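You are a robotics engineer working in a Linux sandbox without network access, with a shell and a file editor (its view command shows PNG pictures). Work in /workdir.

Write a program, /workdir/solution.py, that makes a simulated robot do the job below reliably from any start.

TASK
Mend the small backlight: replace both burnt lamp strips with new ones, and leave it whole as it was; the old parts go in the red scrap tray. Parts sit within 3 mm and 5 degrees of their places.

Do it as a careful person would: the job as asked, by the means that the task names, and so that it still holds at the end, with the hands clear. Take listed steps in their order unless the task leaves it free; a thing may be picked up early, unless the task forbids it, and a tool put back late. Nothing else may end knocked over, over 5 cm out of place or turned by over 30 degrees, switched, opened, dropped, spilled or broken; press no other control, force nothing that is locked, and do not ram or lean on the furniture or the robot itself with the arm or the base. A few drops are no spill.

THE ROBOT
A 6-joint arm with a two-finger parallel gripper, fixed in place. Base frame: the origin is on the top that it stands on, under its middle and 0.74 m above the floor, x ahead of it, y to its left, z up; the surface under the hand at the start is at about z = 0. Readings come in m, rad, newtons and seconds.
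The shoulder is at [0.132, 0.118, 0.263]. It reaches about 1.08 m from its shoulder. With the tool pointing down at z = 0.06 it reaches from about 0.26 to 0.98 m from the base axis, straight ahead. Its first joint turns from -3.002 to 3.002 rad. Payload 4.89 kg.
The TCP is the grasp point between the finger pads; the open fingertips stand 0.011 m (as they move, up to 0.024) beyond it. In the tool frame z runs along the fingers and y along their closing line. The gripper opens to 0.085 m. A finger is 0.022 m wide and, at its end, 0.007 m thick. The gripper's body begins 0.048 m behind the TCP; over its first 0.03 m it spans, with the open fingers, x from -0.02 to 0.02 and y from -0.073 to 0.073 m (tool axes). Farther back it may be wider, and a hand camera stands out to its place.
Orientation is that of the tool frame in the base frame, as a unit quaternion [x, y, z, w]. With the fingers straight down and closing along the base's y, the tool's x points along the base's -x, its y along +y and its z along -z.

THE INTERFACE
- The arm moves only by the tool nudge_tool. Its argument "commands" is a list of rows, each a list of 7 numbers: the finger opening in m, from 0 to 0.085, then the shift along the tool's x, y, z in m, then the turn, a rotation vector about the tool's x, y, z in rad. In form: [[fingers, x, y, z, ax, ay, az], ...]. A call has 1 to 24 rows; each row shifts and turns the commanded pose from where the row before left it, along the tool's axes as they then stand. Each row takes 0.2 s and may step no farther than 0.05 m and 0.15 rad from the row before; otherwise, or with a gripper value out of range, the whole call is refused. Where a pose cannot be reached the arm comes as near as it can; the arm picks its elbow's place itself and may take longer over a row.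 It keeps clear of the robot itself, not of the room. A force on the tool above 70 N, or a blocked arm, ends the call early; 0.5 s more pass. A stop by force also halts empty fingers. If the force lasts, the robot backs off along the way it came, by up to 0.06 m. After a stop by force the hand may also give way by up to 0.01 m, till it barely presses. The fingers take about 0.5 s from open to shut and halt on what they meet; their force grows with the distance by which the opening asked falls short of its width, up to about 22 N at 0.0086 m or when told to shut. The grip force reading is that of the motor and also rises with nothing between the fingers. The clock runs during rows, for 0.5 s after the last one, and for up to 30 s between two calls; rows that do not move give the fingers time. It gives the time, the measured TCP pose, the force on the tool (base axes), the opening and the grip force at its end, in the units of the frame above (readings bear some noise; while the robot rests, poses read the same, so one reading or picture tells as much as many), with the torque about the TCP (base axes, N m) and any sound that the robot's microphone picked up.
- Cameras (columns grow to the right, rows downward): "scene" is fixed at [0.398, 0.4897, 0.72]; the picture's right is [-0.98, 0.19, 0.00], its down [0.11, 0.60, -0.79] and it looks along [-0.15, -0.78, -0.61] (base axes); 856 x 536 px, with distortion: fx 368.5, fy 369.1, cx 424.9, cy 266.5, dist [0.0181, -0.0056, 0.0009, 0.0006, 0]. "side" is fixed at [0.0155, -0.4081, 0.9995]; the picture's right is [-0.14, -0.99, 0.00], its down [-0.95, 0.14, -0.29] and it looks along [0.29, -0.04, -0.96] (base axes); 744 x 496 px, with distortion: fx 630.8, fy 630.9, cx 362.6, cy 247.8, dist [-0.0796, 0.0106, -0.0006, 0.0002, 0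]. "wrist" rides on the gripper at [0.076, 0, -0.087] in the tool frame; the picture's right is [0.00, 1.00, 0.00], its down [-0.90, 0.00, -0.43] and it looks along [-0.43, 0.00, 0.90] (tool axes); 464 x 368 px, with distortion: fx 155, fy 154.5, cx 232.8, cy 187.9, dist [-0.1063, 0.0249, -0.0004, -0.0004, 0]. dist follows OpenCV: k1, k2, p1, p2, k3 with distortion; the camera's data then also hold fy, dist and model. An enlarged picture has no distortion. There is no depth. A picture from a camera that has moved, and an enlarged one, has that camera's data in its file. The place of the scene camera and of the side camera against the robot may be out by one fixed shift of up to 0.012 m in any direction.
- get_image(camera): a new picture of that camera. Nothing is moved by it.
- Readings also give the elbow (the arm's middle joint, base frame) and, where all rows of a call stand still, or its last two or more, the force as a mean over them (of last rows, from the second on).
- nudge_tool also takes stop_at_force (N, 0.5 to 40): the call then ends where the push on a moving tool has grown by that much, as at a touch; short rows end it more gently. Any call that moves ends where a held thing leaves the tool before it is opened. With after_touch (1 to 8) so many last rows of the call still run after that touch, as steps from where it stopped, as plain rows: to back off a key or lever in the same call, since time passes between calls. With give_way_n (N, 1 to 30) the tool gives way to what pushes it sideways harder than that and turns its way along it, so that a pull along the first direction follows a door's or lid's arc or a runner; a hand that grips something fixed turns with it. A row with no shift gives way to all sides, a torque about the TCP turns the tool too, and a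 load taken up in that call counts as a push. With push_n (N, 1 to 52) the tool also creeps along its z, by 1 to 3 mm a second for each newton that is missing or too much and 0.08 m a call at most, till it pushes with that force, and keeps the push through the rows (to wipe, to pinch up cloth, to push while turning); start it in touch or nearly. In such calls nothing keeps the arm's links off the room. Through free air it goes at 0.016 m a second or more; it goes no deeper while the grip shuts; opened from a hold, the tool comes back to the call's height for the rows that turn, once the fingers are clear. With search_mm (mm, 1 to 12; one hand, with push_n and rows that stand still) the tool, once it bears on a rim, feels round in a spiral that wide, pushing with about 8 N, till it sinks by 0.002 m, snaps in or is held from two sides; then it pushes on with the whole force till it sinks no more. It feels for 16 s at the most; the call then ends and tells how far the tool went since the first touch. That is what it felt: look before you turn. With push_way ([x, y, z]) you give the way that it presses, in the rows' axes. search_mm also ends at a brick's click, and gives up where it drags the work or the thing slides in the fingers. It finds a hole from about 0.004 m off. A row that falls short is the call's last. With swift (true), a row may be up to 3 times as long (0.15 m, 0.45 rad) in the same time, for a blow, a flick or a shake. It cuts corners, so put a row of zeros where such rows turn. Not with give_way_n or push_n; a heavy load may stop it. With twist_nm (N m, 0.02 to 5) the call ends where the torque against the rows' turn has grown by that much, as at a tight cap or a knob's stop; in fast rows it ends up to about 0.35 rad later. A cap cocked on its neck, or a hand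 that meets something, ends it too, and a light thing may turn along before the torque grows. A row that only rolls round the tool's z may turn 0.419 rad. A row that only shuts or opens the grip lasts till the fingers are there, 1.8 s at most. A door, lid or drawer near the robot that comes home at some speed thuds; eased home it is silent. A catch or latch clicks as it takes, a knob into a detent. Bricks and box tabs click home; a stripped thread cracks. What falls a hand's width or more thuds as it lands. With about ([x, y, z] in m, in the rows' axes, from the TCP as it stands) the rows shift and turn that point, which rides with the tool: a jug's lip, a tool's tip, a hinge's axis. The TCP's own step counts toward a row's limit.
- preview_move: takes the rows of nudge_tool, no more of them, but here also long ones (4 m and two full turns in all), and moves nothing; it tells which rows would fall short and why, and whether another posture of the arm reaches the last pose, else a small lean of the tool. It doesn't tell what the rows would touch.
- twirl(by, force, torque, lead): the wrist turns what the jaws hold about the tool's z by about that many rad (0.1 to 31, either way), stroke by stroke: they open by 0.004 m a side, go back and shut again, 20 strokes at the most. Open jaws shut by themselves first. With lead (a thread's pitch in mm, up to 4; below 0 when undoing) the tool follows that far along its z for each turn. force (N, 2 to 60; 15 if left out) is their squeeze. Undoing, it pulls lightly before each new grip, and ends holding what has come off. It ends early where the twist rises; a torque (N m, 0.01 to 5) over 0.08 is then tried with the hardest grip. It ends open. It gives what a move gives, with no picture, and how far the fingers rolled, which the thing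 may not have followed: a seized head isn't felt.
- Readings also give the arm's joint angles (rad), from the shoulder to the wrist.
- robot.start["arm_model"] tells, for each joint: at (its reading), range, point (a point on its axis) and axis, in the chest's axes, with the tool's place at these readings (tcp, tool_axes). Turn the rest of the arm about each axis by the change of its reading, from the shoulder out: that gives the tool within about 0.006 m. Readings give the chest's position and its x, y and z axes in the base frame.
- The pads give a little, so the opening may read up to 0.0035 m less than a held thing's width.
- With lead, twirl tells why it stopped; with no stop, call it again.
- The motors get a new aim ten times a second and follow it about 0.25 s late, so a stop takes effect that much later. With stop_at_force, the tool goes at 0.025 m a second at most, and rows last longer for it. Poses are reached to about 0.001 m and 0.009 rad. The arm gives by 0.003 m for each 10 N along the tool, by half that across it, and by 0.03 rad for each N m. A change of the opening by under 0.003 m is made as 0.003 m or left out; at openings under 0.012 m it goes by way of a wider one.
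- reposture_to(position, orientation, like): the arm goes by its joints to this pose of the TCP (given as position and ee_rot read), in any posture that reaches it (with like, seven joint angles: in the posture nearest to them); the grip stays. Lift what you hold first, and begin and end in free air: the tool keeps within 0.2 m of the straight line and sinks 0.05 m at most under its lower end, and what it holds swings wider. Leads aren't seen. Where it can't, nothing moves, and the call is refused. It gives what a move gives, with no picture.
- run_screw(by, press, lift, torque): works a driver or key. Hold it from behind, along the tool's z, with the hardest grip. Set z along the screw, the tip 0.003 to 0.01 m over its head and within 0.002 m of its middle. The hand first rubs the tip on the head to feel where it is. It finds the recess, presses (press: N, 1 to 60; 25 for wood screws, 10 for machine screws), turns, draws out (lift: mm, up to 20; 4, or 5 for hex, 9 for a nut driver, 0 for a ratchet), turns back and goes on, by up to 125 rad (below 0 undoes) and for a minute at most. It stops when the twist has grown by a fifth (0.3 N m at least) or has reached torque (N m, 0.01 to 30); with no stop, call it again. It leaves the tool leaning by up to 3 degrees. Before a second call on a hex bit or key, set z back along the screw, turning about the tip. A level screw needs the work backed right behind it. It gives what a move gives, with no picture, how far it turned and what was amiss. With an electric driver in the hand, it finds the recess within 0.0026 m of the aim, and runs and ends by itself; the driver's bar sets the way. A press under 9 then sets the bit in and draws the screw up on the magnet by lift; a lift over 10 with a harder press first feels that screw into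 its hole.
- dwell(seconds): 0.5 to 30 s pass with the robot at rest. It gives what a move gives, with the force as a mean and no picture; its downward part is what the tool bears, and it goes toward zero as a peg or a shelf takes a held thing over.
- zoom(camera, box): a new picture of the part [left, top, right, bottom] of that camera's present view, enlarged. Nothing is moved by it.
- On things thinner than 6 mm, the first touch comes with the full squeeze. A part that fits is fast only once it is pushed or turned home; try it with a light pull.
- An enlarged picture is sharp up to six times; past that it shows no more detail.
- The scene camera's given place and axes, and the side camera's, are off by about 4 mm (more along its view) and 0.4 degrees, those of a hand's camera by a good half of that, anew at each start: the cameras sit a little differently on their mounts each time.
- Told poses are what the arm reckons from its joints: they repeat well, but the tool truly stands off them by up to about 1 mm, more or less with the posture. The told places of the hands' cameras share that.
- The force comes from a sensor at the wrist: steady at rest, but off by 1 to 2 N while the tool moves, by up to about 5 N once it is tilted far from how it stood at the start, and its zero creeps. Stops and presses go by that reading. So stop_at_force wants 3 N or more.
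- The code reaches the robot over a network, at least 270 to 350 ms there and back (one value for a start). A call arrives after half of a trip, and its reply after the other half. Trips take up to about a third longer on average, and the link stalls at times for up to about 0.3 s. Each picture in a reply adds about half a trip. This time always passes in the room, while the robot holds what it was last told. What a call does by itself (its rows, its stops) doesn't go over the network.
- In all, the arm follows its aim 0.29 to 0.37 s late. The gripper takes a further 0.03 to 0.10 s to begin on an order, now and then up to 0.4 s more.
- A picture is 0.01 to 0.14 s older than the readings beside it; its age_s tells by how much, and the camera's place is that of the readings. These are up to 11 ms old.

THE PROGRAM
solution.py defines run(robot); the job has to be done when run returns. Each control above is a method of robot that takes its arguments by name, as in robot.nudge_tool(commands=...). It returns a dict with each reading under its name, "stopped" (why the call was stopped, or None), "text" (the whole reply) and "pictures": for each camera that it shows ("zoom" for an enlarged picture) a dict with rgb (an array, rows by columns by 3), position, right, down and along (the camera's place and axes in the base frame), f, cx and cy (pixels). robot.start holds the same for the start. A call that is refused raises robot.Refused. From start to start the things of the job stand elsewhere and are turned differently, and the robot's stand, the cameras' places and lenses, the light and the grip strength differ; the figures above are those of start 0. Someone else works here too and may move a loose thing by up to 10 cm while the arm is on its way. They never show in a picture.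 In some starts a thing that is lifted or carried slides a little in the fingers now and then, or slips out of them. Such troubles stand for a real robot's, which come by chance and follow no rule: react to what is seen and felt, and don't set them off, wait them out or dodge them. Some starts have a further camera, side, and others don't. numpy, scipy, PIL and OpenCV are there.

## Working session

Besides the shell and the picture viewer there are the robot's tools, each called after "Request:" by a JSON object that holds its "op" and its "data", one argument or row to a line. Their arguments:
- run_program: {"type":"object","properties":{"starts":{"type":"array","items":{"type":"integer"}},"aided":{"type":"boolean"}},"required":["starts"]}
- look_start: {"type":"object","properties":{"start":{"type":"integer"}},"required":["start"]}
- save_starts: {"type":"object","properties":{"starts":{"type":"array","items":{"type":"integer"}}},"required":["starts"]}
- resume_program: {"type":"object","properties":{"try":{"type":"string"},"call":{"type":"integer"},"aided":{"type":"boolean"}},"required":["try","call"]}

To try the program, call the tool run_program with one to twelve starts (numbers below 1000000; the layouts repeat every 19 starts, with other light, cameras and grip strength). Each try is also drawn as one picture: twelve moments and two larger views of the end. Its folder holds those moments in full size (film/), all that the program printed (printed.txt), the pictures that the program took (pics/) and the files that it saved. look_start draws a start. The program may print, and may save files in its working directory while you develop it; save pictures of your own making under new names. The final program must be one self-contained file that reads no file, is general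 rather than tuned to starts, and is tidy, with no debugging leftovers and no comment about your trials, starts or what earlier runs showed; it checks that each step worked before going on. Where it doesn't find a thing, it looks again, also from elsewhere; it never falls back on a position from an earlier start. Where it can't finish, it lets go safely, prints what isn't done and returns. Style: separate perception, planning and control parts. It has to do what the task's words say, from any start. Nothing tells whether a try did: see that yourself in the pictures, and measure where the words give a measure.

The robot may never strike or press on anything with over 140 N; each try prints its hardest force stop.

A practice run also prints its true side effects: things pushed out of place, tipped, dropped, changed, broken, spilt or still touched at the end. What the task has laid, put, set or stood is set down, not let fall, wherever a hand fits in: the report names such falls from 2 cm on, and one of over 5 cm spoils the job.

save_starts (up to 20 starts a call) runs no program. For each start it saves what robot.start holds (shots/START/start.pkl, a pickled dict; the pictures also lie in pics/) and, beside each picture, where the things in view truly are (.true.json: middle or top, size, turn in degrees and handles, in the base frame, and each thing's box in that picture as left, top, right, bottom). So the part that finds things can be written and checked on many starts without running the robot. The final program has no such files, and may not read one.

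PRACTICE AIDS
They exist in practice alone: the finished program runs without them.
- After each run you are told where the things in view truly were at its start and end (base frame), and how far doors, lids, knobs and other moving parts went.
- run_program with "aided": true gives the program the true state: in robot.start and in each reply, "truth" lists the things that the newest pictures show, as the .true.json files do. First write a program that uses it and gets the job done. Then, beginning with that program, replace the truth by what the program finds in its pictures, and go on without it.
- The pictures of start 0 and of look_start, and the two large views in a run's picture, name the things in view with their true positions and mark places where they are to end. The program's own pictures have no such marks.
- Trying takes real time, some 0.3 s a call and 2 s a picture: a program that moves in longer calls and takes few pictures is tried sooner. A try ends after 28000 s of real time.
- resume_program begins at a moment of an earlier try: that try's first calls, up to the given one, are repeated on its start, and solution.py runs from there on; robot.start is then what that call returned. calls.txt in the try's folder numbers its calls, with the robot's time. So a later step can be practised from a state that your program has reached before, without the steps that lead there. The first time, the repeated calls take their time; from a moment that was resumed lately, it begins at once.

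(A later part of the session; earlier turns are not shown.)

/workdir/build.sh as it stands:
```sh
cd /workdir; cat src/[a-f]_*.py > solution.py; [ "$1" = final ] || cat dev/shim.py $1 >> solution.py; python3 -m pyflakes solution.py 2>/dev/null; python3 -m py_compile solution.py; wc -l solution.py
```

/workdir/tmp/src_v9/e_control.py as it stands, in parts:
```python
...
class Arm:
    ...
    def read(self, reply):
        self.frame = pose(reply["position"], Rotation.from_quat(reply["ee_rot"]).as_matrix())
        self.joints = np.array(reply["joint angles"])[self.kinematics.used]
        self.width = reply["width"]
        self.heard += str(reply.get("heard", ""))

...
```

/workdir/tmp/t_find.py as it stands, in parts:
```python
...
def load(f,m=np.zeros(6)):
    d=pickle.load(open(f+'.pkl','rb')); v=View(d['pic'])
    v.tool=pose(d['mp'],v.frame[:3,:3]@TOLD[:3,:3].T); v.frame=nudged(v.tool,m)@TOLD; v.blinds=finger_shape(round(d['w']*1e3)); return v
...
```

```bash
cd /workdir && cat src/d_plan.py
```

```text
# ======================================================================
# Planning
# ======================================================================

TRAVEL_HEIGHT = 57 * MM
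TRAVEL_GAP = 11 * MM
PAD_GAP = 1.0 * MM
HOOK_DEPTH = 4 * MM
FREE_RADIUS = 0.38
LEANS = [np.zeros(3)] + [lean * DEG * heading(bearing * DEG) for lean in (15, 30, 45) for bearing in range(0, 360, 45)]
HAND_TURNS = np.array([pose(rotation=turn(lean)) @ frame_from(np.zeros(3), heading(yaw * DEG), -Z)
                       for lean in LEANS for yaw in range(0, 360, 15)])


class Thing:
    """A thing in the room; its place is given in the frame of whatever holds it.

    misses are the poses of the tool from which taking it has failed.
    """

    def __init__(self, kind, place, holder=None):
        self.kind, self.place, self.holder = kind, place, holder
        self.lost, self.misses = False, []

    @property
    def frame(self):
        return self.holder.frame @ self.place if self.holder else self.place

    @property
    def marks(self):
        return carry(self.frame, self.kind.shape.corners)

    def put(self, frame, holder=None):
        self.holder, self.place = holder, inverse(holder.frame) @ frame if holder else frame


@dataclass(eq=False)
class Target:
    """Where a thing should go: places in a fixture's frame, and how it gets in there.

    depth is how far it goes in. slack is how much of that it may slide by itself, where the fingers cannot
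    follow, and catch is how far short of home a light push may leave it.
    """
    fixture: Thing
    places: list
    costs: list = None
    depth: float = 0.0
    slack: float = 0.0
    catch: float = 0.0
    snaps: bool = False


def resting(shape, frame, floor_mm):
    """The frame raised or lowered till the shape stands on a floor."""
    return shifted(frame, Z * (floor_mm * MM - carry(frame, shape.corners)[:, 2].min()))


class Terrain:
    """The heights of everything on the table, as a map in the job board's frame."""
    LOW, HIGH, STEP = np.array([-0.9, -0.7]), np.array([0.7, 0.45]), 1.25 * MM

    def __init__(self, board):
        self.to_map = inverse(board)
        self.heights = np.zeros(np.ceil((self.HIGH - self.LOW) / self.STEP).astype(int), np.float32)

    def cells(self, points):
        cells = ((points[:, :2] - self.LOW) / self.STEP).round().astype(int)
        return np.clip(cells, 0, np.array(self.heights.shape) - 1)

    def plus(self, solids):
        """A copy with further bodies on it, each made a cell wider all round."""
        grown = copy.copy(self)
        grown.heights = self.heights.copy()
        for solid in (solid.placed(self.to_map) for solid in solids):
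            cells = self.cells(solid.corners)
            low, high = np.maximum(cells.min(axis=0) - 1, 0), np.minimum(cells.max(axis=0) + 2, self.heights.shape)
            spots = lattice(*[self.LOW[i] + np.arange(low[i], high[i]) * self.STEP for i in (0, 1)], [0])[:, :, 0]
            patch = grown.heights[low[0]:high[0], low[1]:high[1]]
            patch[:] = np.maximum(patch, ndimage.maximum_filter(solid.top(spots), 3))
        return grown

    def widened(self, by):
        """A copy with everything made wider all round, or narrower for a length below zero."""
        grown, size = copy.copy(self), 2 * round(abs(by) / self.STEP) + 1
        grown.heights = (ndimage.maximum_filter if by > 0 else ndimage.minimum_filter)(self.heights, size)
        return grown

    def clearance(self, points):
        """The least height of the points over what lies under them."""
        local = carry(self.to_map, points)
        return (local[:, 2] - self.heights[tuple(self.cells(local).T)]).min()


class Scene:
    """What the robot knows of the job board and the things on it."""

    def __init__(self, board):
        self.pan, self.parts = Thing(PAN, board), []
        self.settle()

    def settle(self):
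        """Lay the rest of the job board out round the backlight."""
        self.board = board = levelled(self.pan.frame)
        self.tray, self.block = Thing(TRAY, board @ TRAY_PLACE), Thing(BLOCK, board @ BLOCK_PLACE)
        furniture = [solid.placed(board) for solid in [JOB_BOARD] + RAILS + LEAFLET_AND_WALLS]
        self.ground = Terrain(board).plus(furniture + [ROBOT_STAND])
        self.floors = Terrain(board).plus([furniture[0], PAN.shape.solids[0].placed(board)]).widened(-5 * MM)

    def add(self, kind, place, holder=None):
        self.parts.append(Thing(kind, place, holder))
        return self.parts[-1]

    def terrain(self, without=None):
        things = [self.pan, self.tray, self.block] + [part for part in self.parts if part is not without]
        return self.ground.plus([solid for thing in things for solid in thing.kind.shape.placed(thing.frame)])

    def could_lie(self, kind, frame):
        return self.floors.clearance(carry(frame, kind.shape.corners)) > -4 * MM

    def assembly(self, fixture):
        """A fixture's shape with all that is plugged into it."""
        held = [solid for part in self.parts if part.holder is fixture for solid in part.kind.shape.placed(part.place)]
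        return Shape(fixture.kind.shape.solids + held)

    def socket(self, slot):
        return Target(self.pan, [STRIP_SEATS[slot]], depth=PIN_LENGTH, snaps=True)

    def peg_hole(self, slot):
        """A round peg fits at any turn; the one it had before is preferred."""
        places = [PEG_SEATS[slot] @ twin for twin in PEG.twins]
        costs = [0] + [0.6] * (len(places) - 1)
        return Target(self.pan, places, costs, depth=PIN_LENGTH, catch=PEG_CATCH, snaps=True)

    @staticmethod
    def peg_stand(fixture, holes, catch=0.0):
        places = [hole @ twin for hole in holes for twin in PEG.twins]
        return Target(fixture, places, depth=PIN_LENGTH, slack=4.5 * MM, catch=catch)

    def parking(self):
        return self.peg_stand(self.block, BLOCK_HOLES)

    def scrap(self):
        """Lanes in the tray, staggered so that one strip's connector leaves the fingers room at the next."""
        one_side = ((18, 13, 0), (18, -13, 0.3), (23, 13, 0.6), (23, -13, 0.9), (10, 13, 1), (0, -13, 2))
        lanes = [(side * x, side * y, cost) for side in (1, -1) for x, y, cost in one_side]
        ways = list(itertools.product(lanes, (-90, 90), (0, -45, 45, -90, 90, 180)))
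        places = [resting(BURNT_STRIP.shape, offset(x, y) @ spin(Z, yaw * DEG) @ spin(X, roll * DEG), TRAY_FLOOR)
                  for (x, y, _), yaw, roll in ways]
        return Target(self.tray, places, [cost + abs(roll) / 45 for (_, _, cost), _, roll in ways], slack=7 * MM)

    def in_tray(self, part):
        corners = np.abs(carry(inverse(self.tray.frame), part.marks))
        return bool(np.all(corners.max(axis=0) < np.array([55, 120, 40]) * MM))

    def bench(self, kind):
        """Places between the backlight's strips for laying a part down and taking it afresh.

        A strip's cost goes by how it ends up when let go at a roll: upright, aslant, on its side or on its head.
        """
        if kind is PEG:
            ways = [(offset(y=35) @ spin(Z, yaw * DEG) @ spin(Y, 90 * DEG), 0) for yaw in range(0, 360, 30)]
        else:
            rolls = {0: 0, 8: 0.7, 15: 1.5, 57: 10, 90: 20, 105: 21, 120: 23, 180: 40}
            ways = [(spin(Z, yaw * DEG) @ spin(X, side * roll * DEG), cost)
                    for yaw in (-90, 90) for roll, cost in rolls.items() for side in (1, -1)]
        floor = PAN_FLOOR if kind is PEG else PAN_FLOOR + 1
        places = [(resting(kind.shape, offset(x) @ way, floor), cost) for x in (0, 100, -100) for way, cost in ways]
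        return Target(self.pan, *map(list, zip(*places)))

    def stops(self, kind):
        """Where a part may be left for a while, the best first."""
        stands = [self.parking(), self.peg_stand(self.pan, PEG_SEATS, PEG_CATCH)] if kind is PEG else []
        return stands + [self.bench(kind)]


class Kinematics:
    """The arm's joints, for foreseeing its posture along a way."""

    def __init__(self, start):
        model = start["arm_model"]
        chest = pose(start["chest position"], np.array(start["chest axes"]).T)
        self.used = [i for i, axis in enumerate(model["axis"]) if any(axis)]
        self.rest = np.array(model["at"])[self.used]
        self.limits = np.array(model["range"])[self.used] + [0.04, -0.04]
        self.points = carry(chest, np.array(model["point"])[self.used])
        self.axes = unit(np.array(model["axis"])[self.used] @ chest[:3, :3].T)
        self.tool = chest @ pose(model["tcp"], Rotation.from_matrix(np.array(model["tool_axes"]).T).as_matrix())
        self.pivot = self.points[0] * [1, 1, 0]

    def forward(self, joints):
        """The tool's pose, and a point and the direction of each joint's axis."""
        frame, points, axes = np.eye(4), [], []
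        for point, axis, angle in zip(self.points, self.axes, joints - self.rest):
            points.append(carry(frame, point))
            axes.append(frame[:3, :3] @ axis)
            rotation = turn(axis * angle)
            frame = frame @ pose(point - rotation @ point, rotation)
        return frame @ self.tool, np.array(points), np.array(axes)

    def solve(self, goal, joints):
        """Joints near the given ones, within their limits, that put the tool at the goal; or None."""
        for _ in range(30):
            tool, points, axes = self.forward(joints)
            error = np.r_[goal[:3, 3] - tool[:3, 3], cv2.Rodrigues(goal[:3, :3] @ tool[:3, :3].T)[0].ravel()]
            if np.abs(error).max() < 3e-4:
                return joints if np.all((self.limits[:, 0] < joints) & (joints < self.limits[:, 1])) else None
            jacobian = np.vstack([np.cross(axes, tool[:3, 3] - points).T, axes.T])
            step = np.linalg.solve(jacobian.T @ jacobian + 1e-5 * np.eye(len(joints)), jacobian.T @ error)
            joints = joints + step * min(1.0, 0.4 / np.abs(step).max())
        return None

    def has_reserve(self, joints):
        """Whether the elbow can still stretch, and the wrist roll either way."""
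        return joints[2] > 0.5 and np.abs(joints[-1] - self.limits[-1]).min() > 0.06

    def underside(self, joints):
        """Points round the forearm and the wrist."""
        points = self.forward(joints)[1][2:]
        centres = np.linspace(points[:-1], points[1:], 4).reshape(-1, 1, 3)
        around = unit(lattice([-1, 0, 1], [-1, 0, 1], [-1, 0]).reshape(-1, 3))
        return (centres + 0.068 * around).reshape(-1, 3)


def straight(start, goal, step=0.025, turn_step=0.12):
    """Poses along a straight line, the start left out."""
    distance, angle = gap(start, goal)
    count = max(1, int(np.ceil(distance / step)), int(np.ceil(angle / turn_step)))
    change = departure(start, goal)
    return [nudged(start, change * t) for t in np.arange(1, count + 1) / count]


def sweep(start, goal, pivot, extra_turn, step=0.03, turn_step=0.125):
    """Poses on an arc round a pivot, or on a line without one; the hand may roll the long way round."""
    lean = swing(start[:3, 2], goal[:3, 2])
    rest = (turn(lean) @ start[:3, :3]).T @ goal[:3, :3]
    roll = np.arctan2(rest[1, 0], rest[0, 0]) + extra_turn
    centre = start[:3, 3] if pivot is None else pivot
    ends = np.array([start[:3, 3], goal[:3, 3]]) - centre
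    radius, bearing = np.hypot(ends[:, 0], ends[:, 1]), np.arctan2(ends[:, 1], ends[:, 0])
    round_by = 0.0 if pivot is None else wrapped(bearing[1] - bearing[0])
    length = np.linalg.norm([radius.max() * round_by, radius[1] - radius[0], ends[1, 2] - ends[0, 2]])
    count = max(1, int(np.ceil(length / step)), int(np.ceil(np.hypot(roll, np.linalg.norm(lean)) / turn_step)))
    return [pose(centre + heading(bearing[1] - (1 - t) * round_by) * np.interp(t, [0, 1], radius)
                 + Z * np.interp(t, [0, 1], ends[:, 2]),
                 turn(t * lean) @ start[:3, :3] @ turn(t * roll * Z))
            for t in np.arange(1, count + 1) / count]


def way_out(tool):
    """The most upright direction in which the pads slide off what is between them."""
    return unit(Z - tool[2, 1] * tool[:3, 1])


def hand_points(opening, load=None):
    """Points over the hand and what it holds, in the tool's frame."""
    points = [finger_shape(round(opening / MM)).skin, PALM.skin]
    return np.vstack(points + ([carry(load.place, load.kind.shape.skin)] if load else []))


def lowest(points):
    """The middle of the lowest few among many points."""
    return points[points[:, 2] < points[:, 2].min() + 1.5 * MM].mean(axis=0)


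def fingertip(tool):
    """Where the shut fingers meet something flat under them."""
    return lowest(carry(tool, finger_shape(0).corners))


def turn_angles(tools, reference):
    """The angle by which each of many poses is turned against one."""
    trace = np.einsum("...ij,ij->...", tools[..., :3, :3], reference[:3, :3])
    return np.arccos(np.clip((trace - 1) / 2, -1, 1))


class Choices:
    """Tool poses with their costs. What takes long to find out is asked only of poses that come out best so far.

    surcharge gives a pose's further cost and route the way to it, or None; both take its index and the pose.
    """

    def __init__(self, tools, costs, surcharge, route):
        self.tools, self.costs, self.surcharge, self.route = tools, costs, surcharge, route
        self.charged, self.ways = set(), {}

    def keeps_cost(self, index):
        extra = 0 if index in self.charged else self.surcharge(index, self.tools[index])
        self.charged.add(index)
        self.costs[index] += extra
        return extra == 0

    def strike_off(self, tool):
        """Rule out a pose, and with it those that are much the same to the arm."""
        apart = self.tools[..., :3, 3] - tool[:3, 3]
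        near = (np.linalg.norm(apart, axis=-1) < 15 * MM) & (np.abs(apart @ unit(tool[:3, 3])) < 4 * MM)
        self.costs[near & (turn_angles(self.tools, tool) < 10 * DEG)] = np.inf

    def has_way(self, index):
        if index not in self.ways:
            self.ways[index] = self.route(index, self.tools[index])
        if self.ways[index] is None:
            self.strike_off(self.tools[index])
        return self.ways[index] is not None

    def best(self):
        """The index of the best pose that can be reached; or None."""
        while np.isfinite(self.costs.min()) and len(self.ways) < 60:
            index = np.unravel_index(self.costs.argmin(), self.costs.shape)
            if self.keeps_cost(index) and self.has_way(index):
                return index
        return None


class Planner:
    """Chooses grips, places, viewpoints and ways; it asks the arm what it can reach but never moves it."""

    def __init__(self, scene, arm):
        self.scene, self.arm = scene, arm

    def strain(self, tools):
        """How awkward each of many tool poses is; inf for those out of the question."""
        wrist = tools[..., :3, 3] - WRIST_LENGTH * tools[..., :3, 2] - self.arm.kinematics.pivot
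        radius, lean = np.hypot(wrist[..., 0], wrist[..., 1]), np.arccos(np.clip(-tools[..., 2, 2], -1, 1))
        towards_leaflet = tools[..., :3, 0] @ self.scene.board[:3, 1]
        cost = (lean / (30 * DEG)) ** 2 + (np.maximum(0.34 - radius, 0) / 0.04) ** 2 + 0.3 * (1 + towards_leaflet)
        return np.where((lean < 67 * DEG) & (radius > 0.27), cost, np.inf)

    def grip_strain(self, tools):
        slant = np.abs(tools[..., 2, 1])
        return np.where(slant < 0.55, self.strain(tools) + (slant / 0.3) ** 2, np.inf)

    @staticmethod
    def shortfall(tool, body, terrain):
        """How much higher the tool would have to be for travelling."""
        points = carry(tool, body)
        return max(0.0, TRAVEL_GAP - terrain.clearance(points), TRAVEL_HEIGHT - points[:, 2].min())

    def hover(self, tool, body, terrain, direction=Z):
        """The pose from which the tool comes down to its work."""
        return shifted(tool, direction * max(self.shortfall(tool, body, terrain) / direction[2], 20 * MM))

    def radial(self, tool):
        return (tool[:3, 3] - self.arm.kinematics.pivot) * [1, 1, 0]

    def outside(self, tool):
        """The pose moved away from the robot's base till the hand has room to turn."""
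        radial = self.radial(tool)
        return shifted(tool, unit(radial) * max(FREE_RADIUS - np.linalg.norm(radial), 0))

    def way(self, goal, body, terrain, beyond=()):
        """The shortest clear way to a pose from which the arm can also go on to those beyond; or None."""
        start, ways = self.arm.frame, []
        first, last = (shifted(end, Z * self.shortfall(end, body, terrain)) for end in (start, goal))
        out, back = self.outside(first), self.outside(last)
        for extra_turn in (0, -2 * np.pi, 2 * np.pi):
            arc = sweep(out, back, self.arm.kinematics.pivot, extra_turn)
            round_base = straight(first, out) + arc + straight(back, last)
            for middle in ([first] + sweep(first, last, None, extra_turn), [first] + round_base):
                lift = max(self.shortfall(tool, body[::3], terrain) for tool in middle)
                middle = [shifted(tool, Z * lift) for tool in middle]
                rise, fall = (straight(a, b) + [b] if gap(a, b)[0] > 4 * MM else [b]
                              for a, b in ((start, middle[0]), (middle[-1], goal)))
                if lift < 0.25:
                    ways.append(rise + middle[1:] + fall)
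        for way in sorted(ways, key=len):
            if self.arm_clear(way, beyond, terrain) and self.arm.can_follow(way, beyond):
                return way
        return None

    def arm_clear(self, way, beyond, terrain):
        joints, kinematics = self.arm.joints, self.arm.kinematics
        for count, tool in enumerate([*way, *beyond], 1):
            joints = kinematics.solve(tool, joints)
            if (joints is None or terrain.clearance(kinematics.underside(joints)) < 0
                    or count >= len(way) and not kinematics.has_reserve(joints)):
                return False
        return True

    def way_down(self, tool, body, terrain, direction=Z, margin=0.0):
        """The way to the hover pose over a work pose, if the arm gets there, deeper and a margin nearer its base."""
        hover, deeper = self.hover(tool, body, terrain, direction), shifted(tool, -4 * MM * direction)
        inward = -margin * unit(self.radial(tool))
        return self.way(hover, body, terrain, [deeper, shifted(deeper, inward), shifted(hover, inward)])

    @staticmethod
    def hand_room(tool, grip, terrain):
        return min(terrain.clearance(carry(tool, hand_points(opening))) for opening in (grip.opening, grip.width))

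    def grip_choices(self, tools, costs, kind, grips, terrain, least, margin):
        """Choices with a column for each grip; little room under the fingers or beside them adds to the cost."""
        wider = terrain.widened(2.5 * MM)

        def crowding(index, tool):
            room, room_beside = (self.hand_room(tool, grips[index[1]], ground) for ground in (terrain, wider))
            if room <= least:
                return np.inf
            return max(PAD_GAP - room, 0) / (2 * MM) + 1.5 * (room_beside < min(room, 0) - MM)

        def route(index, tool):
            grip = grips[index[1]]
            body = hand_points(grip.opening, Thing(kind, inverse(grip.tool)))
            return self.way_down(tool, body, terrain, margin=margin)

        return Choices(tools, costs + self.grip_strain(tools), crowding, route)

    def destinations(self, kind, target, grips, terrain, gap_needed, margin):
        """Choices of the tool's pose at a target, with a row for each of its places."""
        frames = target.fixture.frame @ np.array(target.places)
        free = [terrain.clearance(carry(frame, kind.shape.skin)) + target.depth > -1.5 * MM for frame in frames]
        tools = frames[:, None] @ np.array([grip.tool for grip in grips])
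        costs = np.where(free, target.costs or 0, np.inf)
        return self.grip_choices(tools, costs[:, None], kind, grips, terrain, gap_needed - target.slack, margin)

    def approach(self, tool, grip):
        """The way of the empty hand to over a grip; or None."""
        body = hand_points(max(grip.opening, self.arm.width))
        return self.way_down(tool, body, self.scene.terrain(), way_out(tool))

    def transfer(self, thing, target, gap_needed, margin):
        """How a thing is best taken for a target: the grip, the tool's pose and the way to over it; or None."""
        kind, terrain = thing.kind, self.scene.terrain(without=thing)
        grips = [grip for grip in kind.grips if grip.firm or not target.snaps]
        takes = (thing.frame @ np.array(kind.twins))[:, None] @ np.array([grip.tool for grip in grips])
        like_misses = sum(turn_angles(takes, miss) < 20 * DEG for miss in thing.misses)
        costs = np.array([grip.cost for grip in grips]) + 2 * like_misses
        ends = [self.grip_choices(takes, costs, kind, grips, terrain, gap_needed, margin),
                self.destinations(kind, target, grips, terrain, gap_needed, margin)]
        while True:
            totals = sum(end.costs.min(axis=0) for end in ends)
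            column = totals.argmin()
            if np.isinf(totals[column]):
                return None
            best = [(end, (end.costs[:, column].argmin(), column)) for end in ends]
            if all(end.keeps_cost(index) for end, index in best) and all(end.has_way(index) for end, index in best):
                grip, tool = grips[column], takes[best[0][1]]
                way = self.approach(tool, grip)
                if way:
                    return grip, tool, way
                ends[0].strike_off(tool)

    def turning_place(self, kind, bench, onward):
        """The bench narrowed down to one place from which a part can be taken to one of the onward targets."""
        for place in bench.places:
            stand_in = Thing(kind, place, bench.fixture)
            if any(self.transfer(stand_in, target, PAD_GAP, 15 * MM) for target in onward):
                return Target(bench.fixture, [place])
        return bench

    def placement(self, thing, grip, target, gap_needed, margin):
        """For a thing in the hand: its best place at a target and the way to over there; or None."""
        as_held = [replace(grip, tool=inverse(thing.place))]
        choices = self.destinations(thing.kind, target, as_held, self.scene.terrain(without=thing), gap_needed, margin)
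        choices.costs += 0.25 * turn_angles(choices.tools, self.arm.frame)
        index = choices.best()
        return index and (target.places[index[0]], choices.ways[index])

    def drag(self, part):
        """To draw a part to more open ground: the way there, the pose level with its top and the stroke; or None.

        The shut fingertips hook behind the part where there is room for that, and else press on its top.
        """
        terrain, occupied, body = self.scene.terrain(without=part), self.scene.terrain(), hand_points(0)
        skin = carry(part.frame, part.kind.shape.skin)
        on_top = [shifted(tool, -lowest(-skin) - fingertip(tool)) for tool in HAND_TURNS]
        run_ups, run_up_costs = np.array([0, 9, 13, 17, 22]) * MM, np.array([[4], [0], [0.2], [0.4], [0.6]])

        def room(points, step):
            return terrain.clearance(np.vstack([points + share * step for share in (0, 0.3, 0.6, 1)]))

        def roughness(step):
            around = np.vstack([ring(lowest(skin) + step, radius * MM) for radius in (14, 19, 24, 50)])
            return sum(abs(terrain.clearance(point[None])) for point in around)

        def hindrance(step, index, tool):
            run_up = run_ups[index[0]]
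            points = carry(tool, body) - Z * (HOOK_DEPTH if run_up else 0)
            lands_on_part = run_up and occupied.clearance(points) < 0
            return np.inf if lands_on_part or room(points, step + run_up * unit(step)) < 0 else 0

        steps = [step for length in (12, 24, 36) for step in ring(np.zeros(3), length * MM)
                 if room(skin, step) > min(terrain.clearance(skin), 0) - 2 * MM]
        for step in sorted(steps, key=roughness)[:4]:
            tools = np.array([[shifted(tool, -run_up * unit(step)) for tool in on_top] for run_up in run_ups])
            choices = Choices(tools, self.strain(tools) + run_up_costs, functools.partial(hindrance, step),
                              lambda _, tool: self.way_down(tool, body, terrain))
            index = choices.best()
            if index:
                return choices.ways[index], tools[index], step + run_ups[index[0]] * unit(step)
        return None

    def viewpoint(self, marks, eye, mount, facing=None):
        """The way to a pose that has the hand's camera at the eye and the marks in sight; or None."""
        tools = np.array([shifted(tool, eye - carry(tool, mount[:3, 3])) for tool in HAND_TURNS])
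        rays = (marks - eye) @ tools[:, :3, :3]
        ahead = np.arctan2(-rays[..., 0], rays[..., 2])
        aside = np.arctan2(np.abs(rays[..., 1]), np.hypot(rays[..., 0], rays[..., 2]))
        hidden = ((ahead < -21 * DEG) | (ahead > 30 * DEG) | (aside > 48 * DEG)).mean(axis=1)
        turning = 0.3 * turn_angles(tools, self.arm.frame) if facing is None else 3 * turn_angles(tools, facing) ** 2
        terrain, body = self.scene.terrain(), hand_points(FULLY_OPEN)
        choices = Choices(tools, np.where(hidden < 0.6, self.strain(tools) + 8 * hidden + turning, np.inf),
                          lambda _, tool: np.inf if self.shortfall(tool, body, terrain) else 0,
                          lambda _, tool: self.way(tool, body, terrain))
        index = choices.best()
        return index and choices.ways[index]
```

```bash
cd /workdir && python3 -c "
import cv2,numpy as np,re
calls=[l.split()[0] for l in open('runs/036_start700/calls.txt') if 'zoom' in l]
import glob
p=sorted(glob.glob('runs/036_start700/pics/*_zoom.png'))
m=dict(zip(calls,p)); print([(k,m[k][-12:]) for k in ('107','108','115','116','125','126') if k in m])
ims=[cv2.imread(m[k]) for k in ('116','126')]+[cv2.imread(p[-5])]
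ims=[cv2.resize(i,(int(i.shape[1]*500/i.shape[0]),500)) for i in ims]
cv2.imwrite('tmp/peg700.png',np.hstack(ims))
"
```

```text
[('107', '132_zoom.png'), ('108', '133_zoom.png'), ('115', '141_zoom.png'), ('116', '142_zoom.png'), ('125', '153_zoom.png'), ('126', '154_zoom.png')]
```

View /workdir/tmp/peg700.png

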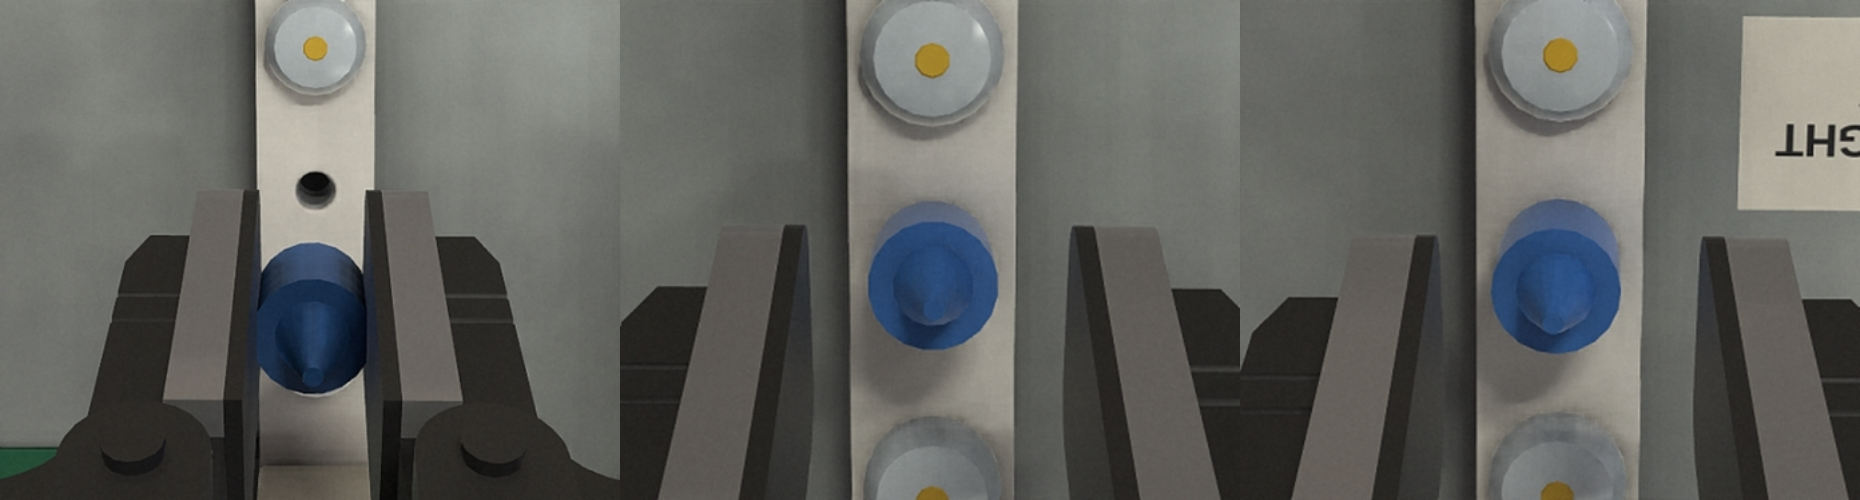

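```bash
cd /workdir && cat src/c_see.py | sed -n 1,215p
```

```text
# ======================================================================
# Perception
# ======================================================================

COLOURS = {
    "white": lambda r, g, b: np.minimum(np.minimum(r, g), b),
    "dark": lambda r, g, b: -g,
    "black": lambda r, g, b: -(r + g) / 2,
    "yellow": lambda r, g, b: np.minimum(r, g) - b,
    "blue": lambda r, g, b: b - (3 * r + g) / 4,
    "red": lambda r, g, b: r - (g + b) / 2,
    "green": lambda r, g, b: g - (3 * r + b) / 4,
    "shade": lambda r, g, b: (g + b) / 2,
}
EDGE_TRUST = 0.15
FINE_REACHES = (2, 1.5, 1, 0.7, 0.7)
HOPS = [side * step for step in np.diag([3 * MM, 3 * MM, 3 * MM, 12 * DEG, 0, 0])[:4] for side in (1, -1)]


def levels(rgb):
    """Red, green and blue on a scale that the light's strength only shifts."""
    return np.moveaxis(np.log(np.asarray(rgb, np.float32) + 30), -1, 0)


class View:
    """One picture and the camera that took it; a hand's camera also knows what blocks its sight."""

    def __init__(self, picture):
        self.levels = levels(cv2.GaussianBlur(np.asarray(picture["rgb"], np.float32), (0, 0), 0.7))
        axes = np.column_stack([picture["right"], picture["down"], picture["along"]])
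        self.frame = pose(picture["position"], Rotation.from_matrix(axes).as_matrix())
        self.focal = np.array([picture["f"], picture.get("fy", picture["f"])])
        self.centre = np.array([picture["cx"], picture["cy"]])
        self.lens = np.asarray(picture.get("dist", np.zeros(5)))
        self.size = np.array(self.levels.shape[:0:-1])
        self.told, self.blinds, self.maps = self.frame, None, {}

    def project(self, points):
        """Pixels of points in the base frame; far outside for those out of sight."""
        local = carry(inverse(self.frame), points)
        flat = local[..., :2] / np.maximum(local[..., 2:], 1e-3)
        square = np.minimum((flat ** 2).sum(axis=-1, keepdims=True), 4.0)
        return flat * (1 + self.lens[0] * square + self.lens[1] * square ** 2) * self.focal + self.centre

    def at_height(self, point, height):
        """Where the line of sight through a point meets another height."""
        eye = self.frame[:3, 3]
        return eye + (point - eye) * (height - eye[2]) / (point[2] - eye[2])

    def sees(self, points, border=3):
        """Which points lie in the picture, clear of the robot's stand and of the hand, which also mirrors things."""
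        pixels = self.project(points)
        seen = np.all((pixels > border) & (pixels < self.size - 1 - border), axis=-1)
        seen[seen] = ROBOT_STAND.crossing(self.frame[:3, 3], points[seen]) > 1
        if self.blinds:
            seen[seen] = np.isinf(self.blinds.crossings(self.frame[:3, 3], points[seen]).min(axis=0))
        return seen

    def sample(self, colour, points):
        """How strongly the picture has a colour at points of the base frame."""
        if colour not in self.maps:
            self.maps[colour] = COLOURS[colour](*self.levels)
        pixels = self.project(points)
        return ndimage.map_coordinates(self.maps[colour], [pixels[..., 1], pixels[..., 0]], order=1, mode="nearest")


class Overhead:
    """A view redrawn as seen from straight above a square on a level plane."""

    def __init__(self, view, centre, reach, step):
        self.view, self.centre, self.step = view, centre, step
        self.count = int(reach / step)
        steps = np.arange(-self.count, self.count + 1) * step
        self.points = centre + lattice(steps, steps, [0])[:, :, 0]
        self.seen = view.sees(self.points)

    def layer(self, colour):
        return self.view.sample(colour, self.points)

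    def turned(self, image, angle):
        """The image with its first axis along the given heading."""
        matrix = cv2.getRotationMatrix2D((self.count, self.count), -angle / DEG, 1)
        return cv2.warpAffine(image.astype(np.float32), matrix, image.shape[:2])

    def frame_at(self, cell, angle):
        """The pose of a cell in an image that was turned by the angle."""
        return pose(self.centre) @ spin(Z, angle) @ pose(np.r_[np.asarray(cell) - self.count, 0] * self.step)


def match_looks(looks, view, centre, reach, angles, step):
    """Score and pose of the best match for a fixture's rough looks within reach of a point."""
    colours, weights = ("dark", "red", "yellow"), np.float32([1, 1.5, 1.5])
    low, high = looks[0][0].corners.min(axis=0), looks[0][0].corners.max(axis=0)
    spots = lattice(*[np.arange(low[i], high[i], step) for i in (0, 1)], [0])[:, :, 0]
    rgb = np.zeros(spots.shape)
    for solid, shade in looks:
        rgb[solid.top(spots) > 0] = shade
    pattern = cv2.GaussianBlur(np.dstack([COLOURS[c](*levels(rgb)) for c in colours]) * weights, (0, 0), 0.9)
    above = Overhead(view, np.r_[centre[:2], 18 * MM], reach + np.linalg.norm(high - low) / 2, step)
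    if not above.seen.any():
        return 0.0, None
    image = np.dstack([above.layer(c) for c in colours]) * weights
    image = cv2.GaussianBlur((image - image[above.seen].mean(axis=0)) * above.seen[..., None], (0, 0), 0.7)
    image += np.random.default_rng(0).normal(0, 0.03, image.shape)
    best = (0.0, None)
    for angle in angles:
        scores = cv2.matchTemplate(above.turned(image, angle), pattern, cv2.TM_CCOEFF_NORMED)
        cell = np.unravel_index(scores.argmax(), scores.shape)
        if best[0] < scores[cell] < 1:
            best = (scores[cell], above.frame_at(cell, angle) @ pose([-low[0], -low[1], -18 * MM]))
    return best


@dataclass
class Edges:
    """Where a picture shows a shape's outline, against where it was expected."""
    points: np.ndarray
    normals: np.ndarray
    lengths: np.ndarray
    owner: np.ndarray
    offsets: np.ndarray
    strength: np.ndarray
    pixel: np.ndarray

    def weights(self, reach):
        noise = np.hypot(0.5 * self.pixel, 0.1 * MM)
        return (np.clip(self.strength / 0.08 - 0.4, 0, 1) * self.lengths / (4 * MM) / noise ** 2
                / (1 + (self.offsets / np.maximum(0.3 * reach, noise)) ** 2) ** 2)

    def matched(self):
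        return (self.strength > 0.04) & (np.abs(self.offsets) < np.maximum(1.4 * self.pixel, 0.6 * MM))


def find_edges(shape, frame, view, reach):
    """Search across the expected outline for the step in colour that belongs to it.

    A white thing that stands on edge gets little light, and may also look darker than what is behind it.
    """
    eye = carry(inverse(frame), view.frame[:3, 3])
    points, normals, lengths, owner, colours = shape.outline(eye, lambda local: view.sees(carry(frame, local)))
    pixel = carry(inverse(view.frame) @ frame, points)[:, 2] / view.focal[0]
    stride = np.maximum(0.6 * pixel, reach / 12)
    steps = np.arange(-14, 15)
    lines = carry(frame, points[:, None] + (stride[:, None] * steps)[..., None] * normals[:, None])
    values = np.zeros(lines.shape[:2])
    for colour in set(colours):
        values[colours == colour] = view.sample(colour, lines[colours == colour])
    drop = (values[:, :-4] + values[:, 1:-3] - values[:, 3:-1] - values[:, 4:]) / 2
    drop[colours == "shade"] = np.abs(drop[colours == "shade"]) * (reach < 2.5 * MM)
    in_shadow = (colours == "white") & (abs(frame[2, 2]) < 0.7)
    drop[in_shadow] = np.maximum(drop[in_shadow], -0.7 * drop[in_shadow])
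    spread = np.maximum(0.6 * reach, 1.5 * pixel) / stride
    peak = np.zeros(drop.shape, bool)
    peak[:, 1:-1] = (drop[:, 1:-1] >= drop[:, :-2]) & (drop[:, 1:-1] > drop[:, 2:])
    merit = np.where(peak, np.sqrt(np.maximum(drop, 0)), 0) * np.exp(-0.5 * (steps[2:-2] / spread[:, None]) ** 2)
    rows, best = np.arange(len(points)), np.clip(merit.argmax(axis=1), 1, drop.shape[1] - 2)
    before, top, after = (drop[rows, best + i] for i in (-1, 0, 1))
    fraction = np.clip(0.5 * (after - before) / np.maximum(2 * top - before - after, 1e-6), -0.5, 0.5)
    return Edges(points, normals, lengths, owner, (steps[2:-2][best] + fraction) * stride,
                 np.where(merit[rows, best] > 0.005, top, 0), pixel)


def levers(points, normals):
    """How a small shift and turn of a frame moves its points along their normals."""
    return np.hstack([normals, np.cross(points, normals)])


def doubt(shifts, turns, axes=np.eye(3)):
    """The weight of a guess that may be out by these shifts (mm) and turns (degrees) along the axes."""
    both = np.kron(np.eye(2), axes[:3, :3])
    return both @ np.diag(1 / np.square(np.r_[np.multiply(shifts, MM), np.multiply(turns, DEG)])) @ both.T


def fit_shape(shape, guess, views, prior, reaches, start=None):
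    """The pose near a guess at which a shape's outline meets the pictures' edges.

    reaches are the search widths of the rounds, in mm.
    """
    frame = guess if start is None else start
    for reach in np.array(reaches) * MM:
        normal, right = prior.copy(), -prior @ departure(guess, frame)
        for view in views:
            edges = find_edges(shape, frame, view, reach)
            rows = levers(edges.points, edges.normals)
            weighted = rows.T * edges.weights(reach) * EDGE_TRUST
            normal += weighted @ rows
            right += weighted @ edges.offsets
        frame = nudged(frame, np.linalg.solve(normal, right))
    return frame


def likeness(shape, frame, views):
    """From 0 to 1: how much of the outline the pictures bear out, small marks counting as much as long edges."""
    whole, matched = np.zeros((2, len(shape.solids)))
    for edges in (find_edges(shape, frame, view, 0.7 * MM) for view in views):
        np.add.at(whole, edges.owner, edges.lengths)
        np.add.at(matched, edges.owner, edges.lengths * edges.matched())
    weights = np.sqrt(np.minimum(whole, 30 * MM * len(views)))
    return weights @ (matched / np.maximum(whole, 1e-9)) / (weights.sum() + np.sqrt(0.2 * MM))


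def best_fit(shape, guesses, views, prior, reaches=(7, 5, 3, 2), possible=lambda frame: True):
    """Likeness and pose of the guess that fits best; a middling fit is tried again from a little way off."""
    def ranked(starts, reaches):
        fits = [(fit_shape(shape, guess, views, prior, reaches, start), guess) for start, guess in starts]
        rated = [(possible(frame) * likeness(shape, frame, views), frame, guess) for frame, guess in fits]
        return sorted(rated, key=lambda fit: -fit[0])

    rough = ranked(zip(guesses, guesses), reaches)
    score, frame, guess = ranked([fit[1:] for fit in rough[:6]], FINE_REACHES)[0]
    while 0.2 < score < 0.8:
        best = ranked([(nudged(frame, hop), guess) for hop in HOPS], FINE_REACHES)[0]
        if best[0] < score + 0.02:
```

```bash
cd /workdir && cp tmp/final_v9.py solution.py && cat >> solution.py <<'EOF'


def run(robot):
    print(robot.start.get("text", "")[:700])
    r = robot.get_image(camera="wrist")
    for t in r.get("truth", []):
        if "peg" in t["name"]:
            print(t)
EOF
```

```text
(no output)
```

Request:
{"op": "resume_program", "data": {
  "try": "036_start700",
  "call": 124,
  "aided": true
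}}

```text
start 700: the program ran to its end; ended at 220 s after 1 calls; force stops 0; side effects: none; picture: runs/037_start700/film.png
truly, at the start (base frame, m): white lamp strip middle [0.317, -0.19, 0.022], turned -90.0 degrees; spacer peg middle [0.236, -0.37, 0.03], turned -90.0 degrees; white lamp strip middle [0.292, -0.47, 0.025], turned -90.0 degrees; spacer peg middle [0.236, -0.47, 0.03], turned -90.0 degrees; white lamp strip middle [0.317, -0.25, 0.022], turned -90.0 degrees; spacer peg middle [0.236, -0.57, 0.03], turned -90.0 degrees; white lamp strip middle [0.292, -0.67, 0.025], turned -90.0 degrees; spacer peg middle [0.236, -0.67, 0.03], turned -90.0 degrees; burnt lamp strip middle [0.292, -0.37, 0.025], turned -90.0 degrees; burnt lamp strip middle [0.292, -0.57, 0.025], turned -90.0 degrees; scrap tray top [0.292, -0.825, 0.012], turned -90.0 degrees; backlight pan middle [0.292, -0.52, 0.017], turned -90.0 degrees; leaflet middle [0.569, -0.534, 0.133], turned -87.0 degrees; grey job board middle [0.292, -0.525, 0.01], turned -90.0 degrees
truly, at the end (base frame, m): white lamp strip middle [0.317, -0.19, 0.022], turned -90.0 degrees; spacer peg middle [0.235, -0.37, 0.031], turned -99.0 degrees; white lamp strip middle [0.292, -0.47, 0.025], turned -90.0 degrees; spacer peg middle [0.236, -0.47, 0.03], turned -90.0 degrees; white lamp strip middle [0.292, -0.37, 0.025], turned -90.0 degrees; spacer peg middle [0.236, -0.57, 0.03], turned -90.0 degrees; white lamp strip middle [0.292, -0.67, 0.025], turned -90.0 degrees; spacer peg middle [0.236, -0.67, 0.03], turned -90.0 degrees; burnt lamp strip middle [0.305, -0.843, 0.022], turned -90.0 degrees; burnt lamp strip middle [0.292, -0.57, 0.025], turned -90.0 degrees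; scrap tray top [0.292, -0.825, 0.012], turned -90.0 degrees; grey job board middle [0.292, -0.525, 0.01], turned -90.0 degrees; backlight pan middle [0.292, -0.52, 0.017], turned -90.0 degrees; leaflet middle [0.569, -0.534, 0.133], turned -87.0 degrees
clock: 219.7
position: [0.2363, -0.3699, 0.0827]
ee_rot: [0.001, 0.992, 0.003, -0.129]
contact_force: [-0.5, -0.2, -1.2]
ft_torque: [0.03, 0.01, -0.04]
width: 0.0215
gripper_force: 0.0
joint angles: [-1.309, 0.314, 0.0, 2.323, 2.564, 1.819, -1.297]
elbow: [0.1009, -0.1249, 0.667]
joints allow a turn about the tool's z of: [4.363, -1.745]
chest position: [0.0002, -0.0001, 0.263]
chest axes: [[1.0, 0.0, 0.0], [0.0, 1.0, 0.0], [0.0, 0.0, 1.0]]
{'name': 'spacer peg', 'centre': [0.235, -0.37, 0.031], 'size': [0.013, 0.013, 0.03], 'yaw': -99.0, 'tilt': 5, 'foot_top_z': [0.015, 0.046]}
{'name': 'spacer peg', 'centre': [0.236, -0.47, 0.03], 'size': [0.013, 0.013, 0.03], 'yaw': -90.0, 'tilt': 0, 'foot_top_z': [0.014, 0.045]}
{'name': 'spacer peg', 'centre': [0.236, -0.57, 0.03], 'size': [0.013, 0.013, 0.03], 'yaw': -90.0, 'tilt': 0, 'foot_top_z': [0.014, 0.045]}
{'name': 'spacer peg', 'centre': [0.236, -0.67, 0.03], 'size': [0.013, 0.013, 0.03], 'yaw': -90.0, 'tilt': 0, 'foot_top_z': [0.014, 0.045]}
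```

```bash
cd /workdir && cat > tmp/tilts.py <<'EOF'
import glob,pickle,sys,os
for d in sorted(glob.glob('runs/0*')):
    if len(sys.argv)>1 and not any(os.path.basename(d).startswith(a) for a in sys.argv[1:]): continue
    fs=sorted(glob.glob(d+'/fit*.pkl'))
    if not fs: continue
    try: t=pickle.load(open(fs[-1],'rb')).get('truth')
    except Exception as e: continue
    if not t: continue
    pegs=[(x.get('tilt'),x['centre'][2]) for x in t if 'peg' in x['name'] and 'centre' in x]
    strips=[x.get('tilt') for x in t if x['name'].startswith('white')]
    n=open(d+'/log.txt').read().count('feel_for_hole')
    print(os.path.basename(d),pegs,strips,'feel',n)
EOF
python3 tmp/tilts.py | tail -75
```

```text
015_start23 [(0, 0.029), (0, 0.03), (0, 0.029), (0, 0.03)] [0, 0, 0, 0] feel 0
015_start24 [(1, 0.03), (0, 0.03), (2, 0.03), (0, 0.03)] [0, 0, 0, 0] feel 0
015_start25 [(1, 0.029), (0, 0.03), (0, 0.029), (0, 0.03)] [0, 0, 0, 0] feel 0
015_start27 [(1, 0.029), (0, 0.03), (2, 0.03), (0, 0.03)] [0, 0, 0, 0] feel 0
015_start30 [(0, 0.029), (0, 0.03), (0, 0.029), (0, 0.03)] [0, 0, 0, 0] feel 0
015_start32 [(1, 0.03), (0, 0.03), (0, 0.03), (0, 0.03)] [0, 0, 0, 0] feel 0
016_start39 [(90, 0.019), (0, 0.03), (0, 0.03), (0, 0.03)] [180, 0, 0, 0] feel 0
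016_start40 [(90, 0.015), (0, 0.03), (0, 0.03), (0, 0.03)] [0, 0, 90, 0] feel 0
016_start42 [(0, 0.029), (0, 0.03), (0, 0.027), (0, 0.03)] [9, 0, 0, 0] feel 0
016_start56 [(90, 0.014), (0, 0.03), (0, 0.03), (0, 0.03)] [0, 0, 0, 0] feel 0
017_start100 [(0, 0.029), (0, 0.03), (2, 0.03), (0, 0.03)] [0, 0, 0, 0] feel 0
017_start102 [(0, 0.029), (0, 0.03), (1, 0.029), (0, 0.03)] [0, 0, 0, 0] feel 0
017_start103 [(0, 0.029), (0, 0.03), (0, 0.03), (0, 0.03)] [0, 0, 0, 0] feel 0
017_start108 [(0, 0.029), (0, 0.03), (0, 0.029), (0, 0.03)] [0, 0, 0, 0] feel 0
017_start110 [(0, 0.029), (0, 0.03), (0, 0.03), (0, 0.03)] [0, 0, 0, 0] feel 0
017_start114 [(0, 0.029), (0, 0.03), (0, 0.029), (0, 0.03)] [0, 0, 0, 0] feel 0
017_start129 [(0, 0.029), (0, 0.03), (1, 0.029), (0, 0.03)] [0, 0, 0, 0] feel 0
017_start137 [(0, 0.03), (0, 0.03), (0, 0.03), (0, 0.03)] [9, 0, 0, 0] feel 0
017_start151 [(0, 0.029), (0, 0.03), (0, 0.029), (0, 0.03)] [0, 0, 0, 0] feel 0
017_start163 [(0, 0.029), (0, 0.03), (0, 0.029), (0, 0.03)] [0, 0, 0, 0] feel 0
017_start175 [(0, 0.029), (0, 0.03), (0, 0.029), (0, 0.03)] [0, 0, 0, 0] feel 0
017_start96 [(0, 0.029), (0, 0.03), (0, 0.027), (0, 0.03)] [90, 0, 0, 0] feel 0
020_start193 [(2, 0.03), (0, 0.03), (0, 0.029), (0, 0.03)] [0, 0, 0, 0] feel 1
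020_start196 [(0, 0.029), (0, 0.03), (0, 0.029), (0, 0.03)] [0, 0, 0, 0] feel 0
020_start199 [(3, 0.03), (0, 0.03), (0, 0.029), (0, 0.03)] [0, 0, 0, 0] feel 3
020_start201 [(0, 0.029), (0, 0.03), (0, 0.029), (0, 0.03)] [0, 0, 0, 0] feel 1
020_start202 [(0, 0.029), (0, 0.03), (1, 0.03), (0, 0.03)] [0, 0, 0, 0] feel 0
020_start204 [(0, 0.029), (0, 0.03), (0, 0.029), (0, 0.03)] [0, 0, 0, 0] feel 1
020_start207 [(2, 0.03), (0, 0.03), (3, 0.03), (0, 0.03)] [0, 0, 0, 0] feel 3
020_start210 [(2, 0.03), (0, 0.03), (0, 0.029), (0, 0.03)] [0, 0, 0, 0] feel 2
020_start213 [(0, 0.029), (0, 0.03), (0, 0.029), (0, 0.03)] [0, 0, 0, 0] feel 0
020_start229 [(0, 0.029), (0, 0.03), (1, 0.029), (0, 0.03)] [0, 0, 0, 0] feel 0
021_start301 [(0, 0.027), (0, 0.03), (0, 0.03), (0, 0.03)] [0, 0, 90, 0] feel 0
021_start306 [(90, 0.02), (0, 0.03), (0, 0.03), (0, 0.03)] [0, 0, 0, 0] feel 0
021_start311 [(90, 0.015), (0, 0.03), (0, 0.03), (0, 0.03)] [0, 0, 0, 0] feel 0
021_start316 [(0, 0.029), (0, 0.03), (0, 0.027), (0, 0.03)] [7, 0, 0, 0] feel 1
021_start320 [(0, 0.029), (0, 0.03), (0, 0.027), (0, 0.03)] [0, 0, 0, 0] feel 0
021_start327 [(47, 0.019), (0, 0.03), (0, 0.03), (0, 0.03)] [9, 0, 0, 0] feel 0
022_start301 [(0, 0.029), (0, 0.03), (0, 0.027), (0, 0.03)] [0, 0, 90, 0] feel 1
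022_start306 [(0, 0.029), (0, 0.03), (15, 0.034), (0, 0.03)] [0, 0, 0, 0] feel 12
022_start311 [(0, 0.029), (0, 0.03), (15, 0.035), (0, 0.03)] [0, 0, 180, 0] feel 1
022_start316 [(0, 0.029), (0, 0.03), (3, 0.031), (0, 0.03)] [0, 0, 0, 0] feel 1
022_start320 [(0, 0.029), (0, 0.03), (2, 0.03), (0, 0.03)] [0, 0, 0, 0] feel 3
022_start327 [(0, 0.029), (0, 0.03), (0, 0.027), (0, 0.03)] [0, 0, 90, 0] feel 0
023_start342 [(0, 0.029), (0, 0.03), (0, 0.03), (0, 0.03)] [0, 0, 0, 0] feel 1
023_start343 [(0, 0.029), (0, 0.03), (0, 0.029), (0, 0.03)] [0, 0, 0, 0] feel 1
023_start345 [(0, 0.03), (0, 0.03), (0, 0.029), (0, 0.03)] [0, 0, 0, 0] feel 1
023_start347 [(2, 0.03), (0, 0.03), (0, 0.029), (0, 0.03)] [0, 0, 0, 0] feel 1
023_start350 [(0, 0.029), (0, 0.03), (1, 0.029), (0, 0.03)] [0, 0, 0, 0] feel 1
023_start352 [(0, 0.029), (0, 0.03), (0, 0.029), (0, 0.03)] [0, 0, 0, 0] feel 0
023_start355 [(0, 0.029), (0, 0.03), (0, 0.029), (0, 0.03)] [0, 0, 0, 0] feel 1
023_start356 [(0, 0.029), (0, 0.03), (0, 0.029), (0, 0.03)] [0, 0, 0, 0] feel 0
024_start342 [(0, 0.029), (0, 0.03), (1, 0.03), (0, 0.03)] [0, 0, 0, 0] feel 1
024_start356 [(0, 0.029), (0, 0.03), (0, 0.029), (0, 0.03)] [0, 0, 0, 0] feel 0
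024_start361 [(0, 0.029), (0, 0.03), (0, 0.029), (0, 0.03)] [0, 0, 0, 0] feel 0
024_start363 [(0, 0.029), (0, 0.03), (5, 0.03), (0, 0.03)] [0, 0, 0, 0] feel 5
024_start366 [(0, 0.029), (0, 0.03), (1, 0.029), (0, 0.03)] [0, 0, 0, 0] feel 0
024_start369 [(0, 0.029), (0, 0.03), (1, 0.029), (0, 0.03)] [0, 0, 0, 0] feel 0
024_start372 [(0, 0.029), (0, 0.03), (0, 0.029), (0, 0.03)] [0, 0, 0, 0] feel 0
024_start375 [(0, 0.029), (0, 0.03), (4, 0.03), (0, 0.03)] [0, 0, 0, 0] feel 3
026_start403 [(0, 0.029), (0, 0.03), (0, 0.029), (0, 0.03)] [0, 0, 0, 0] feel 0
026_start410 [(0, 0.029), (0, 0.03), (0, 0.029), (0, 0.03)] [0, 0, 0, 0] feel 0
026_start413 [(0, 0.029), (0, 0.03), (0, 0.029), (0, 0.03)] [0, 0, 0, 0] feel 0
026_start422 [(0, 0.029), (0, 0.03), (0, 0.029), (0, 0.03)] [0, 0, 0, 0] feel 0
030_start633 [(0, 0.029), (0, 0.03), (1, 0.029), (0, 0.03)] [0, 0, 0, 0] feel 0
033_start633 [(90, 0.007), (0, 0.03), (0, 0.03), (0, 0.03)] [9, 0, 90, 0] feel 0
034_start633 [(0, 0.027), (0, 0.03), (0, 0.03), (0, 0.03)] [9, 0, 90, 0] feel 0
035_start342 [(0, 0.029), (0, 0.03), (1, 0.029), (0, 0.03)] [0, 0, 0, 0] feel 1
035_start352 [(0, 0.029), (0, 0.03), (0, 0.029), (0, 0.03)] [0, 0, 0, 0] feel 1
035_start356 [(0, 0.029), (0, 0.03), (0, 0.029), (0, 0.03)] [0, 0, 0, 0] feel 0
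035_start361 [(0, 0.029), (0, 0.03), (0, 0.03), (0, 0.03)] [0, 0, 0, 0] feel 0
035_start363 [(0, 0.029), (0, 0.03), (2, 0.03), (0, 0.03)] [0, 0, 0, 0] feel 2
035_start366 [(0, 0.029), (0, 0.03), (0, 0.029), (0, 0.03)] [0, 0, 0, 0] feel 1
035_start369 [(0, 0.029), (0, 0.03), (1, 0.029), (0, 0.03)] [0, 0, 0, 0] feel 0
035_start375 [(0, 0.029), (0, 0.03), (0, 0.029), (0, 0.03)] [0, 0, 0, 0] feel 0
```

```bash
cd /workdir && sh build.sh
```

```text
1930 solution.py
```

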